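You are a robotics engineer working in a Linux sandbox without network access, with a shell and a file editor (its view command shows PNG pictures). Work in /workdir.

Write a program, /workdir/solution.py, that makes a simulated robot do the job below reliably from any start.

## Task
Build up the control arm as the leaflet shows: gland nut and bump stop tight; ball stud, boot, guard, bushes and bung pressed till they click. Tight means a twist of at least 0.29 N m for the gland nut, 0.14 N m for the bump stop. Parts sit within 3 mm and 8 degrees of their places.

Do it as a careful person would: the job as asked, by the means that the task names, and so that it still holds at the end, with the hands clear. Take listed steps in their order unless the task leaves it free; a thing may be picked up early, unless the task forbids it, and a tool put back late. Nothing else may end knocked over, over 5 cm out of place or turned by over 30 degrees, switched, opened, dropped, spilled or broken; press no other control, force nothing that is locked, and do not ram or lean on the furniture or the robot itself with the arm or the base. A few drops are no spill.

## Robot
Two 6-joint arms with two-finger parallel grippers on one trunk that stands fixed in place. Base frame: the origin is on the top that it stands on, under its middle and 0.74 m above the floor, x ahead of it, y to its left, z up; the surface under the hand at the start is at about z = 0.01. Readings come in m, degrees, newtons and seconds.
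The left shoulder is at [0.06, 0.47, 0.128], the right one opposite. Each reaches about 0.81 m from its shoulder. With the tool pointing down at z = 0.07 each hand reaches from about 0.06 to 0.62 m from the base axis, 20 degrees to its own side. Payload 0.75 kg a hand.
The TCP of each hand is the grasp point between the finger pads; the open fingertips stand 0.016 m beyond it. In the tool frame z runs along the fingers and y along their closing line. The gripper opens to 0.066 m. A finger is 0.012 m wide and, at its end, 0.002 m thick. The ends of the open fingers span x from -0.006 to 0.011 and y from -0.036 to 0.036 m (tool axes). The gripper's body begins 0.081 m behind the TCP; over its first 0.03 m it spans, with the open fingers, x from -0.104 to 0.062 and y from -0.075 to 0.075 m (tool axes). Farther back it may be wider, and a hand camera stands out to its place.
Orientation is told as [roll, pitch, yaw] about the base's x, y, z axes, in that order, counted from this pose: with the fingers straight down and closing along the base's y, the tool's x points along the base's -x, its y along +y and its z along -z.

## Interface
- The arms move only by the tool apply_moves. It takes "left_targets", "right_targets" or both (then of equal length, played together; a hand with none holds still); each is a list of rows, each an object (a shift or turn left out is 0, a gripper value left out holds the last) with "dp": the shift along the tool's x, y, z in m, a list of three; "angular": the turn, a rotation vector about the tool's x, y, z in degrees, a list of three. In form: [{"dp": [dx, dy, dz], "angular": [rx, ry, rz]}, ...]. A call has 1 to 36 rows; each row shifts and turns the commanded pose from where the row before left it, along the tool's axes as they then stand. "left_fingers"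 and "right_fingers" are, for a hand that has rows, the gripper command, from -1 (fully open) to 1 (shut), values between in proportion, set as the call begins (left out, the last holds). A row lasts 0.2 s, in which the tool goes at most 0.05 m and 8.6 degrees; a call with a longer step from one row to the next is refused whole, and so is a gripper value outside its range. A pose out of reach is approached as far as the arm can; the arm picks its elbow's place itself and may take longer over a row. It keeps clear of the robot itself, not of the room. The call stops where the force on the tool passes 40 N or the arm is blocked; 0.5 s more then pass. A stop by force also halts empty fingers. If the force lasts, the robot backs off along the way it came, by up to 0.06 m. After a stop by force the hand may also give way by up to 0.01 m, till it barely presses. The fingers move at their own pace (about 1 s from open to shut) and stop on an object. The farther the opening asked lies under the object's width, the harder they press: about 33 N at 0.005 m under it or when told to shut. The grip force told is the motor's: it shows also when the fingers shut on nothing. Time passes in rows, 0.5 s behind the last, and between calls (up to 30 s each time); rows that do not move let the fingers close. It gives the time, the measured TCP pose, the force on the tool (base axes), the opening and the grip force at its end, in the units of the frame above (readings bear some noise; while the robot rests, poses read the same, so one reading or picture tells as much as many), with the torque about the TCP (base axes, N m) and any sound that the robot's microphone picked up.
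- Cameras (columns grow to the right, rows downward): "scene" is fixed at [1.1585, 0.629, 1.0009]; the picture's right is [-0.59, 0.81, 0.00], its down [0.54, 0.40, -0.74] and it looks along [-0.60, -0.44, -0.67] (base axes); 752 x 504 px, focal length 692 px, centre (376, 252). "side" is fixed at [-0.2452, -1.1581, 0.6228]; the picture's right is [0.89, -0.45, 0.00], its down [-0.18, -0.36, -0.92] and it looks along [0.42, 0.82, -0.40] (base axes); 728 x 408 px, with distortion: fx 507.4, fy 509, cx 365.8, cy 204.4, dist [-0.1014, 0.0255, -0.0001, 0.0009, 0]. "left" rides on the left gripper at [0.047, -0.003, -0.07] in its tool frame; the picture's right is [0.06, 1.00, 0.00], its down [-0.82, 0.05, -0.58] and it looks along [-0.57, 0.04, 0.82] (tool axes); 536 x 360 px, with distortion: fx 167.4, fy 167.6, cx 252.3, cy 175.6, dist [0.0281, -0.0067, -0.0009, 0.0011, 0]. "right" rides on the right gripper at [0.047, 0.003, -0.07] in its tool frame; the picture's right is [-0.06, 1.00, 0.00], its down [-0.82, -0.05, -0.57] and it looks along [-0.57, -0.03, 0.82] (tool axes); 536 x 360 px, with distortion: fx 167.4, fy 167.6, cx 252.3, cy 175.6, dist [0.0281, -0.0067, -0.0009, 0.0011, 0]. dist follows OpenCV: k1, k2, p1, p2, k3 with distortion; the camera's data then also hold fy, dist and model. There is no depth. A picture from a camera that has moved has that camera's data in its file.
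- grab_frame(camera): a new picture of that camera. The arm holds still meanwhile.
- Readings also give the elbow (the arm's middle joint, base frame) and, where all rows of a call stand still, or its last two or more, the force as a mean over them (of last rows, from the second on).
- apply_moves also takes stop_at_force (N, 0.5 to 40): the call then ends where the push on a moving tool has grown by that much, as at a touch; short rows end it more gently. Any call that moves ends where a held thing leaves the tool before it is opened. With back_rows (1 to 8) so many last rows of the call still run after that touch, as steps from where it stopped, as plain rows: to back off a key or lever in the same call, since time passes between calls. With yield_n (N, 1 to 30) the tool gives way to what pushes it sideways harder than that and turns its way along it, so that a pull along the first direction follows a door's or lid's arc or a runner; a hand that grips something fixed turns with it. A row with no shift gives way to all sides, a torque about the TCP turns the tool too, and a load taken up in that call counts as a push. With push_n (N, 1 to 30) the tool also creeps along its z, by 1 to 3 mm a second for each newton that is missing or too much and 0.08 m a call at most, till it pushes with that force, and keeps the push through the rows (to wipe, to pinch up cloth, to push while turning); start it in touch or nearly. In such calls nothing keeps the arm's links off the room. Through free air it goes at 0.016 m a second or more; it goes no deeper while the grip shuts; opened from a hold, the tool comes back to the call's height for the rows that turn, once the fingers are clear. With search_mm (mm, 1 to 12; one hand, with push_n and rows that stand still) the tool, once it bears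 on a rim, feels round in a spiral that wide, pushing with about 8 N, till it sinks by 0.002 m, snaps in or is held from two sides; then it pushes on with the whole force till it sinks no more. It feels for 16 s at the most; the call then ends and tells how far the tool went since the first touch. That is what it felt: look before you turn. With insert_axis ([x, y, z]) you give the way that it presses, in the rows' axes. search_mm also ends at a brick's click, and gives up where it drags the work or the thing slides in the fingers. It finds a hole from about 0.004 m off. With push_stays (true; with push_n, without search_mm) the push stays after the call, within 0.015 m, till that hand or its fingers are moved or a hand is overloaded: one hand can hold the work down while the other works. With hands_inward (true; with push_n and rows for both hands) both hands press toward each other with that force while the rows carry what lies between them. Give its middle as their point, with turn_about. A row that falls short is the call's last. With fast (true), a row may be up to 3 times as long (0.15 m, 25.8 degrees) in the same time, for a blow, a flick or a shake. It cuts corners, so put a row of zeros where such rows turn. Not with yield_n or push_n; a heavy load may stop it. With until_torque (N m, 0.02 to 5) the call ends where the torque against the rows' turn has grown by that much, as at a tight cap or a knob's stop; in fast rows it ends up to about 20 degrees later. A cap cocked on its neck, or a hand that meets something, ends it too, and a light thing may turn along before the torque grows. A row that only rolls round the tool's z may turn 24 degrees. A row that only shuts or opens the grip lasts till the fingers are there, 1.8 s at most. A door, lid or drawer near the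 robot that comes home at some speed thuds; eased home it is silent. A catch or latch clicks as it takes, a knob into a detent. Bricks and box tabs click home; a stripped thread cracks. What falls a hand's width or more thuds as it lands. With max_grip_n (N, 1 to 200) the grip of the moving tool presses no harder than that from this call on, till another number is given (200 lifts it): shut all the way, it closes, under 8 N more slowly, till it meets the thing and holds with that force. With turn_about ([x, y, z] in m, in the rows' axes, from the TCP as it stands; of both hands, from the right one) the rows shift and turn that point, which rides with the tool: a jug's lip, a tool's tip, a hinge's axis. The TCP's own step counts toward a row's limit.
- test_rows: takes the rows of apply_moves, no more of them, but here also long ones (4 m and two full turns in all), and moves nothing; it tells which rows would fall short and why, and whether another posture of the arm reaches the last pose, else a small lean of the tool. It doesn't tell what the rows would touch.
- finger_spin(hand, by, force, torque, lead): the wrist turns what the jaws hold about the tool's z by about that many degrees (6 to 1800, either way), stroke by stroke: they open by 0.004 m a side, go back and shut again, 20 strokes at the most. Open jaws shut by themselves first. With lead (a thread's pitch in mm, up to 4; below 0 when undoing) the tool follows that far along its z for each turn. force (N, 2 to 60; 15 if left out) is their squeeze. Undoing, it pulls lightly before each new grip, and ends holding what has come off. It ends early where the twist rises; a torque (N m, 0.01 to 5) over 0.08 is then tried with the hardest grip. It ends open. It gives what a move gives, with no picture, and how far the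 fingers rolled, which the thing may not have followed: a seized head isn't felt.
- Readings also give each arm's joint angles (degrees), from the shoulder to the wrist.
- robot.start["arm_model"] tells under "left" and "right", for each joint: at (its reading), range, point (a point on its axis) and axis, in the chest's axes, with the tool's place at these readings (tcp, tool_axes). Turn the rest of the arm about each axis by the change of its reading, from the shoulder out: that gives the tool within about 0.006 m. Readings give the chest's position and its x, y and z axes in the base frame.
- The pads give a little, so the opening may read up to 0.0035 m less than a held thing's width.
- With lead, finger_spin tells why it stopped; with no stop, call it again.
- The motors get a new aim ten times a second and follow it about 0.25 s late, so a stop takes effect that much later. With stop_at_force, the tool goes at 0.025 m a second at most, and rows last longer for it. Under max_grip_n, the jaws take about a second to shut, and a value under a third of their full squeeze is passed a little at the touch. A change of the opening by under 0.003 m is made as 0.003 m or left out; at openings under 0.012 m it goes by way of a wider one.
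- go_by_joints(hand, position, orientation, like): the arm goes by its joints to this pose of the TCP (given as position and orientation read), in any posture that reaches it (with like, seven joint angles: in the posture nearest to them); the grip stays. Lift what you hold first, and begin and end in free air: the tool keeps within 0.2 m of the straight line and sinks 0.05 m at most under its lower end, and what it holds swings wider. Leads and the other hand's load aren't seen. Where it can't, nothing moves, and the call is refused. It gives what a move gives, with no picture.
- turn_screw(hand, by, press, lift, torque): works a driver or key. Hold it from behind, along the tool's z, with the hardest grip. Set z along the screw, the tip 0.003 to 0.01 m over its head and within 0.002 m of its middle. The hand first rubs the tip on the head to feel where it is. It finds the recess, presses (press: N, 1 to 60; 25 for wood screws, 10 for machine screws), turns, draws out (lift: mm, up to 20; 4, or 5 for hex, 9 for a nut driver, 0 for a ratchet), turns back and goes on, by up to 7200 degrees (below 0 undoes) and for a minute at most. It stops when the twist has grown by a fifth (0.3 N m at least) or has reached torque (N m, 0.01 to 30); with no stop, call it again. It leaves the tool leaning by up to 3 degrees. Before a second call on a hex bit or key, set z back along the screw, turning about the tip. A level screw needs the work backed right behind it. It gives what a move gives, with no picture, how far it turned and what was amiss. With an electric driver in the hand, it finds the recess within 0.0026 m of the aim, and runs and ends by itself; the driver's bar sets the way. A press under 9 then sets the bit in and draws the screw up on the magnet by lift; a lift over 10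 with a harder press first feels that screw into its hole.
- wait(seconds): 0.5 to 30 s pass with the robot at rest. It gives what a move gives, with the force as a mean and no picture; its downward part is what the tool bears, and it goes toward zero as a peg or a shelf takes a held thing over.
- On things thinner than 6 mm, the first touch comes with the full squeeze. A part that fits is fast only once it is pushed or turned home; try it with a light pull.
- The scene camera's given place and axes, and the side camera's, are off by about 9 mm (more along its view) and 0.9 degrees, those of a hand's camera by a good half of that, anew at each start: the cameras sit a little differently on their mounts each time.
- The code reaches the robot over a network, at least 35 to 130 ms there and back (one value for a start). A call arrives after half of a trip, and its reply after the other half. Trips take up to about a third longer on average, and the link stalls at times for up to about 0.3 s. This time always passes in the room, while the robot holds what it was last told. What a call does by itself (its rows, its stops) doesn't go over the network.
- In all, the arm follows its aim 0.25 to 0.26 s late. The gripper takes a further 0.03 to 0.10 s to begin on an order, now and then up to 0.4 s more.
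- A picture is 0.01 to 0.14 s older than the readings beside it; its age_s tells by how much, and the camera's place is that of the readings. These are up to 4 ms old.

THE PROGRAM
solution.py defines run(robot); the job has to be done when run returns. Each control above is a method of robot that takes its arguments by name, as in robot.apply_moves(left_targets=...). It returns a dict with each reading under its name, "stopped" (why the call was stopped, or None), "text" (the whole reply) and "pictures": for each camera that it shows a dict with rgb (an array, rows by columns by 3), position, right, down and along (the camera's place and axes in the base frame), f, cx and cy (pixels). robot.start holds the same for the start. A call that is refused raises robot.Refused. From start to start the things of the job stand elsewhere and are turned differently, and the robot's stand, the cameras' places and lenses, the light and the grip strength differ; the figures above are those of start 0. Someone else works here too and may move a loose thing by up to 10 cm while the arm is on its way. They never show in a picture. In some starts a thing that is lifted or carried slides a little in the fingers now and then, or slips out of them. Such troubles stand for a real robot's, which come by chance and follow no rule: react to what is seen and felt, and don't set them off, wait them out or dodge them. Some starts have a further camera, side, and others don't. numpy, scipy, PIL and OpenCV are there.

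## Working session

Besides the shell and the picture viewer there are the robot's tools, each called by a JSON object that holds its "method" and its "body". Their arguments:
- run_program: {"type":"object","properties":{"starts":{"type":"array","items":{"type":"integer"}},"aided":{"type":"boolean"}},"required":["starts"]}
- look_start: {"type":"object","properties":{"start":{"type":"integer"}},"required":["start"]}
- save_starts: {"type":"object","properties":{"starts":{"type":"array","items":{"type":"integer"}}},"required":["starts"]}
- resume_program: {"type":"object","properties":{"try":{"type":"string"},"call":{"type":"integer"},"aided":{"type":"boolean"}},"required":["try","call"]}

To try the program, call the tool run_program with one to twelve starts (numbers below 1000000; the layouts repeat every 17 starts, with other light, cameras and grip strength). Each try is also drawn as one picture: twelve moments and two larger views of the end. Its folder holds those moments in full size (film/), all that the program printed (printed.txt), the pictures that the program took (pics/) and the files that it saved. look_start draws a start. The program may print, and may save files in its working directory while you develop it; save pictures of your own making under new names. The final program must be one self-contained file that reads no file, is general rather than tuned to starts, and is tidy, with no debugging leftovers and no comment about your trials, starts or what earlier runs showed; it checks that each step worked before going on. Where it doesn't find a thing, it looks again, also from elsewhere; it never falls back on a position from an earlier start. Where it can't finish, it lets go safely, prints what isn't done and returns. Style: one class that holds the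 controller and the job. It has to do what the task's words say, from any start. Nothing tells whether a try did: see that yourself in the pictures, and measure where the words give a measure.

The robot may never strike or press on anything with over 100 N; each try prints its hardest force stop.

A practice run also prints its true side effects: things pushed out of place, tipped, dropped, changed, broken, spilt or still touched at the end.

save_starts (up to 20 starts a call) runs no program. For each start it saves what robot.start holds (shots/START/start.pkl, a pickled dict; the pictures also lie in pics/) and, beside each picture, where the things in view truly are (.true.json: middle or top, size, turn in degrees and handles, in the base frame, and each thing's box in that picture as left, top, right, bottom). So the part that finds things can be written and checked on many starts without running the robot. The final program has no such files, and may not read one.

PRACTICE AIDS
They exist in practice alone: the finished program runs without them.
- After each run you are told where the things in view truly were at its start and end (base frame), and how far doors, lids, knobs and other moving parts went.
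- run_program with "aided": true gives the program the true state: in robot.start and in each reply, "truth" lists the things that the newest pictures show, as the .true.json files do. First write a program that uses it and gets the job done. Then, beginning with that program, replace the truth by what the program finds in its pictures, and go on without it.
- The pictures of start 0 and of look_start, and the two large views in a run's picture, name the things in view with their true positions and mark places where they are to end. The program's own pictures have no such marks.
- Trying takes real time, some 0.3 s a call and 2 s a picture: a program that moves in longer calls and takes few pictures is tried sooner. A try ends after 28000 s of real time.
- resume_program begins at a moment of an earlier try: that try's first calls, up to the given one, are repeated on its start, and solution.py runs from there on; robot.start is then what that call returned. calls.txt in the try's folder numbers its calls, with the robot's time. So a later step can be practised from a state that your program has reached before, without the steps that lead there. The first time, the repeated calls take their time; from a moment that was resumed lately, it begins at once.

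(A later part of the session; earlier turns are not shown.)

View /workdir/tmp/a.png

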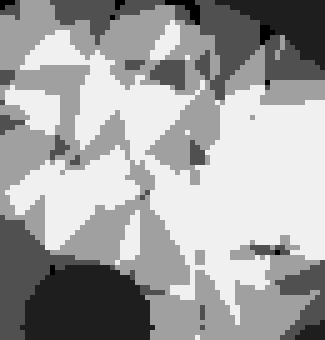

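```bash
cd /workdir; cat runs/00[789]*/out.txt runs/010*/out.txt | grep -v "seen-true\|grasp err\|CHECK\|inhand\|local\|relaxed" | sed 's/array//g; s/  */ /g; s/\[(\(\[[^]]*\]\)), /\1 /' | cut -c1-170 | awk 'length>0' | head -150
```

```text
[19 24s] right 5 [ 1.09 -0. 0.25 -2.82 0.15 1.66] [1.47 0.94 0.61] [319.2 45.7 0. 0. 0. 0.6]
[38 48s] left 5 [ 1.05 -0.26 0.71 -2.44 0.58 -0.62] [4.87 1.11 0.99] [324.5 45.5 0. 0. 0. -0. ]
[48 58s] shut tip [-227. 23.5 9.1 0.2 -0. ] w 34.7 26.9 F [-0.5, 0.5, 4.4] [0.03, 0.1, 0.02] {}
[57 68s] over [ 0.2 -0.3 66. -0.3 -0. ]
[58 70s] 62 [-0.1 -0.7 64.7 -0.1 0.2]
[58 70s] in tip [-38.6 154.5 71.8 -0.7 0.3] w 34.7 26.8 F [-0.2, 0.6, 1.4] [0.11, 0.01, -0.06] {}
[59 71s] 58 [ 0.2 -0.6 58.8 -0.2 0.4]
[59 71s] in tip [-38.4 154.6 65.9 -0.6 0.1] w 34.7 27.7 F [0.6, -0.7, 3.0] [0.1, 0.04, -0.02] {}
[60 72s] 55 [ 0.2 -0.4 57.2 -0.1 0.2]
[60 72s] in tip [-38.3 154.8 64.4 -0.7 0.3] w 34.7 26.7 F [-0.8, 0.7, 11.3] [-0.07, 0.11, -0.04] {}
[61 72s] [(([285., 200., 65.]), 1)]
[62 73s] open tip [-38.1 157.4 64.6 -0.9 0.6] w 44.5 0.0 F [-3.6, 7.1, 14.8] [-0.27, 0.07, -0.06] {}
[64 74s] [(([285., 200., 47.]), 0)]
[75 84s] shut tip [-82.1 269.7 70.5 -0.1 -0.1] w 10.5 26.8 F [-0.4, 0.9, 1.4] [-0.06, -0.06, -0.01] {}
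[85 95s] over [-0.1 -0.1 67. -0.1 0.1]
[86 96s] 55 [ 0.4 -0.1 54.5 0.1 -0.2]
[86 96s] in tip [-36.1 155.1 126. -1.9 0.5] w 10.5 26.4 F [0.8, 0.0, 0.3] [0.06, 0.07, 0.01] {}
[87 97s] 48 [ 0.3 0.4 48.9 -0. -0.1]
[87 97s] in tip [-36.4 155.9 120.4 -1.8 0.3] w 10.5 27.0 F [0.8, -1.2, 0.7] [0.09, 0.03, 0.01] {}
[88 98s] 44 [ 1.7 0.2 44.1 -0.2 -0.1]
[88 98s] in tip [-35.2 155.6 115.6 -1.6 0.3] w 10.9 26.6 F [0.6, -0.8, 0.6] [0.06, 0.03, 0.02] {}
[89 101s] 5 [ 1.2 0.3 42.4 -0.2 -0.1]
[89 101s] push tip [-35.7 155.7 113.9 -1.6 0.3] w 10.5 27.1 F [0.0, 1.0, 3.9] [-0.08, -0.04, -0.01] {}
[90 101s] [(([284., 200., 90.]), 0)] [(([284., 200., 46.]), 0)]
[91 104s] 12 [ 2.9 -1.6 41.6 -0.5 0.3]
[91 104s] push tip [-34.4 154.3 113.1 -1.3 -0.1] w 10.5 27.6 F [-0.3, 0.6, 11.4] [-0.01, 0.04, -0.03] {}
[92 104s] [(([285., 199., 89.]), 1)] [(([285., 200., 46.]), 0)]
[93 108s] 20 [ 4. -2.7 38.7 -0.9 0.7]
[93 108s] push tip [-33.8 153.8 110.2 -0.9 -0.5] w 10.5 27.7 F [-0.4, 1.2, 17.6] [0.18, 0.2, -0.02] {'heard': 'snap'}
[94 108s] [(([285., 199., 88.]), 1)] [(([285., 199., 46.]), 1)]
[95 111s] 28 [ 5.8 -3.2 36.9 -1.4 1.3]
[95 111s] push tip [-32.6 153.9 108.4 -0.4 -1. ] w 10.9 26.8 F [-1.5, 4.4, 28.1] [0.41, 0.36, -0.08] {}
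[96 111s] [(([286., 199., 88.]), 1)] [(([285., 199., 46.]), 1)]
[96 111s] clock: 110.7
left_position: [0.2945, 0.195, 0.1241]
left_orientation: [0.0, -2.0, -2.6]
left_ft_force: [-1.5, 4.4, 28.1]
left_mean force: [-1.59, 3.88, 27.48]
left_ft_torque: [0.41, 0.36, -0.08]
left_gripper_width: 0.0109
left_grasp_force: 26.8
left_joint angles: [50.3, 2.8, 0.0, 106.9, -1.5, 69.0, 48.2]
left_elbow: [0.1069, 0.413, 0.425]
right_position: [0.3382, -0.4964, 0.2409]
right_orientation: [2.9, -2.8, 30.9]
right_ft_force: [-1.4, -0.2, 1.1]
right_mean force: [0.06, 0.09, 0.11]
right_ft_torque: [-0.02, 0.0, 0.0]
right_gripper_width: 0.066
right_grasp_force: 0.1
right_joint angles: [-8.3, -15.4, 0.0, 104.0, 4.0, 91.0, -39.2]
right_elbow: [0.0381, -0.467, 0.433]
left joints allow a turn about the tool's z of: [220.0, -120.0]
chest position: [-0.0001, 0.0001, 0.1281]
chest axes: [[1.0, 0.0, 0.0003], [0.0, 1.0, 0.0002], [-0.0003, -0.0002, 1.0]]
[97 112s] open tip [-34.3 149. 108.9 -0.2 -1.8] w 29.2 0.0 F [0.0, -3.1, 19.9] [0.23, 0.19, 0.04] {}
[99 113s] [(([285., 200., 89.]), 0)] [(([285., 200., 46.]), 0)]
[99 113s] cpu 8
[12 125s] shut tip [210. 388.3 1.3 -0.3 -0. ] w 34.3 26.8 F [1.6, -0.8, 5.3] [-0.01, 0.11, 0.04] {}
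[22 136s] over [ 1.2 0.6 138.4 0.2 -0.3]
[23 138s] 115 [ 1. 0.1 115.3 0. 0. ] [0.2, 0.7, 1.4] {}
[24 140s] 95 [ 0.6 -0.9 95.2 -0.1 0.1] [0.5, -1.1, 2.8] {}
[25 141s] 80 [-0.8 0.6 80. -0.1 0. ] [0.4, -0.4, 1.4] {}
[26 142s] 70 [-0.9 0.4 68.7 0.2 -0.4] [-0.3, -0.4, 1.0] {}
[27 143s] 65 [ 0.8 -1.6 65.6 -0.2 0.1] [0.0, 0.0, 3.1] {}
[28 144s] 62 [ 0.1 -0.8 64.6 -0.2 0.1] [-0.9, -0.7, 9.1] {}
[29 145s] 61 [ 0.1 -0.9 64.5 -0.4 0.3] [-1.8, 1.9, 18.4] {}
[30 145s] [(([286., 200., 67.]), 1)]
[34 148s] released [(([285., 200., 59.]), 0)]
[44 158s] shut tip [-69.8 349.4 3.1 -0.5 -0.2] w 52.0 27.0 F [-0.1, -0.2, 5.8] [0.21, 0.06, -0.03] {}
[54 169s] over [ -0. 0.6 138.2 -0.2 -0.1]
[55 170s] 115 [ -0.8 -0.3 114.3 -0. 0.2] [0.6, -0.2, 1.2] {}
[56 172s] 95 [-0. -0.4 95.8 0.2 -0.1] [0.7, 0.7, 0.4] {}
[57 173s] 80 [-0.5 0.7 79.9 0.1 -0.1] [0.8, -0.3, 1.3] {}
[58 175s] 70 [ 0.4 -1. 69.1 -0. 0.3] [0.0, -0.6, 0.4] {}
[59 176s] 65 [ 0.1 -0.1 65.8 -0. 0.2] [-0.3, -0.6, 1.4] {}
[61 178s] 5 [ 0. -0.5 61.6 -0. 0.2] [(([285., 200., 70.]), 0)]
[61 178s] push tip [-38.6 155.1 65. -2.2 -0.8] w 52.0 26.5 F [1.2, -2.7, 3.0] [0.4, 0.09, 0.04] {}
[63 198s] spin tip [-36.5 155.5 63.4 -2.7 0.1] w 66.0 0.1 F [0.1, -0.2, -0.5] [-0.01, 0.09, 0.03] {'fingers rolled': 360.0, 'strokes': 3}
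[63 198s] [{'name': 'gland nut', 'centre': [0.285, 0.2, 0.068], 'size': [0.052, 0.052, 0.017], 'yaw': 5.0, 'tilt': 0, 'foot_top_z': [0.06, 0.077]}]
[63 198s] clock: 197.6
left_position: [0.2862, 0.1962, 0.0787]
left_orientation: [-1.0, -0.4, 177.6]
left_ft_force: [0.1, -0.2, -0.5]
left_mean force: [-0.69, 0.91, 0.28]
left_ft_torque: [-0.01, 0.09, 0.03]
left_gripper_width: 0.066
left_grasp_force: 0.1
left_joint angles: [50.7, 6.6, 0.0, 111.4, -0.5, 63.0, -131.5]
left_elbow: [0.1191, 0.3969, 0.419]
right_position: [0.3382, -0.4965, 0.2409]
right_orientation: [2.9, -2.8, 30.8]
right_ft_force: [0.1, -0.2, -0.8]
right_mean force: [-0.13, -0.03, -0.06]
right_ft_torque: [0.03, 0.02, 0.01]
right_gripper_width: 0.066
right_grasp_force: 0.1
right_joint angles: [-8.3, -15.4, 0.0, 104.0, 4.0, 91.0, -39.2]
right_elbow: [0.038, -0.4671, 0.4328]
chest position: [-0.0001, 0.0001, 0.1281]
chest axes: [[1.0, 0.0, 0.0], [0.0, 1.0, 0.0], [0.0, 0.0, 1.0]]
fingers rolled: 360.0
strokes: 3
[65 226s] spin tip [-36. 155.2 62.7 -2.9 -0. ] w 66.0 0.0 F [-0.5, 0.4, 0.9] [0.0, 0.04, 0.03] {'fingers rolled': 360.0, 'strokes': 3}
[65 226s] [{'name': 'gland nut', 'centre': [0.285, 0.2, 0.067], 'size': [0.052, 0.052, 0.017], 'yaw': 12.0, 'tilt': 0, 'foot_top_z': [0.058, 0.075]}]
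[67 254s] spin tip [-36.2 156. 62.9 -2.6 0.7] w 64.9 0.0 F [-1.7, 1.9, -0.4] [-0.08, -0.03, 0.0] {'fingers rolled': 360.0, 'strokes': 3}
[67 254s] [{'name': 'gland nut', 'centre': [0.285, 0.2, 0.065], 'size': [0.052, 0.052, 0.017], 'yaw': 14.0, 'tilt': 0, 'foot_top_z': [0.057, 0.074]}]
[69 287s] spin tip [-35.3 153.8 67.4 -1.7 0. ] w 66.0 0.0 F [0.4, 1.0, 0.7] [-0.1, -0.06, 0.01] {'stopped': 'the twist at the wrist rose to the torque asked for', 'finger
[69 287s] [{'name': 'gland nut', 'centre': [0.285, 0.2, 0.065], 'size': [0.052, 0.052, 0.017], 'yaw': -9.0, 'tilt': 0, 'foot_top_z': [0.057, 0.074]}]
[72 289s] released [(([285., 200., 65.]), 0)]
[73 290s] cpu 1
[182 300s] shut tip [135.2 306.9 2.4 -0.4 0.1] w 26.5 26.7 F [0.3, 0.1, 0.9] [-0.03, 0.03, 0.01] {}
[192 311s] over [ 0.6 0.1 138.4 0.2 0.2]
[193 312s] 120 [ -0.4 -0.8 120. -0.2 -0.1] [0.9, -0.8, 0.8] {}
[194 314s] 105 [ -1.9 -1. 105.2 -0.2 -0.1] [0.0, 0.6, 1.3] {}
[195 315s] 90 [ 1.5 -0.6 89.3 -0.2 0.3] [0.1, -1.3, 2.7] {}
[196 316s] 80 [ 0.7 -0.5 81. 0. 0.3] [0.5, -1.7, 2.6] {}
[197 317s] 76 [ 0.1 -0.8 76. -0.2 0.1] [0.6, -2.5, 3.8] {}
[199 320s] 5 [ 0. -1.4 70.6 -0.3 0.2] [(([285., 200., 82.]), 1)]
[199 320s] push tip [-40. 155.6 73. 1. -0.3] w 38.1 26.9 F [0.3, -1.3, 9.1] [-0.11, 0.19, 0.02] {}
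[201 322s] 10 [ 0.3 -1.5 70.4 -0.4 0.3] [(([285., 200., 81.]), 1)]
[201 322s] push tip [-39.8 155.5 72.8 1.1 -0.4] w 38.1 26.8 F [0.6, -2.0, 12.0] [0.02, 0.14, 0.05] {}
[203 325s] 15 [ 0. -1.7 69.4 -0.5 0.4] [(([285., 200., 81.]), 0)]
[203 325s] push tip [-40. 155.3 71.8 1.2 -0.5] w 38.1 27.0 F [-1.4, -0.6, 16.2] [0.26, 0.13, 0.06] {'heard': 'snap'}
[207 328s] released [(([285., 200., 81.]), 0)]
[218 342s] shut tip [-34.6 555.4 9.2 0.2 0.2] w 43.5 27.1 F [1.0, 0.3, 3.4] [-0.04, -0.06, 0.03] {}
[228 353s] over [ 1.3 -0. 140.1 0. -0. ]
[229 355s] 120 [ 1.3 -0. 120. -0.2 0.1] [1.1, -0.2, 1.6] {}
[230 356s] 105 [ 0. 0.6 104.9 0.1 -0.2] [0.5, 0.2, 2.7] {}
[231 358s] 90 [ 0.1 -0.5 90.8 0. -0.1] [0.4, 0.2, 1.8] {}
[232 359s] 80 [-0.2 -0.6 80.1 0. -0.1] [0.0, -0.4, 2.1] {}
[233 360s] 76 [-1.1 -0.9 75.3 0.1 0.2] [0.2, 0.2, 3.8] {}
[235 362s] 5 [-1.1 -0.9 75.1 0.1 0.3] [(([286., 200., 106.]), 1)]
[235 362s] push tip [-40.5 154.8 82.7 -0.2 -0.4] w 43.5 26.7 F [-0.4, 0.5, 4.6] [-0.08, -0.1, 0.01] {}
[237 365s] 10 [-1. -1.1 74.9 -0. 0.4] [(([286., 200., 105.]), 1)]
[237 365s] push tip [-40.4 154.7 82.5 -0.1 -0.5] w 43.5 26.6 F [-1.7, 1.4, 9.5] [0.01, -0.03, -0.02] {}
[239 368s] 15 [-1.5 -0.8 73.8 -0. 0.4] [(([285., 200., 104.]), 1)]
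[239 368s] push tip [-40.9 155. 81.4 -0.1 -0.5] w 43.5 26.5 F [-4.3, 3.4, 15.2] [0.27, 0.13, 0.06] {'heard': 'snap'}
[243 371s] released [(([285., 200., 104.]), 0)]
[256 385s] shut tip [ 42.1 -269.8 36.5 0.2 0.1] w 55.4 26.6 F [-0.2, -1.2, 5.9] [-0.16, -0.05, -0.02] {}
[266 395s] over [-1. -0.2 61.4 0.4 0.2]
[267 396s] 54 [ 0.5 1.1 55.4 -0.1 -0.3] [0.8, 0.4, 1.3] {}
[268 397s] 45 [ 2.3 0. 45.8 -0.3 -0.4] [0.4, 1.4, 0.1] {}
[269 398s] 35 [ 2.2 0.1 36.1 -0.2 -0.2] [2.7, 0.9, 1.1] {}
[270 399s] 28 [ 2. 0.2 29. -0.4 -0.3] [3.2, 1.0, 1.7] {}
[272 402s] 5 [ 1.1 0.2 22.5 -0.4 -0.2] [(([ 385., -105., 46.]), 0)]
[272 402s] push tip [ 62.1 -151. 60.8 -1.3 -0.1] w 55.4 27.1 F [2.1, 1.0, 7.1] [-0.04, -0.09, -0.01] {}
[274 404s] 10 [ 1. 0.4 22.5 -0.4 -0.3] [(([ 385., -105., 46.]), 0)]
[274 404s] push tip [ 62. -150.8 60.8 -1.3 0. ] w 55.4 26.8 F [1.5, 1.5, 9.7] [-0.09, -0.05, 0.02] {}
[276 407s] 15 [ 1.3 0.8 22.4 -0.6 -0.5] [(([ 385., -105., 46.]), 0)]
```

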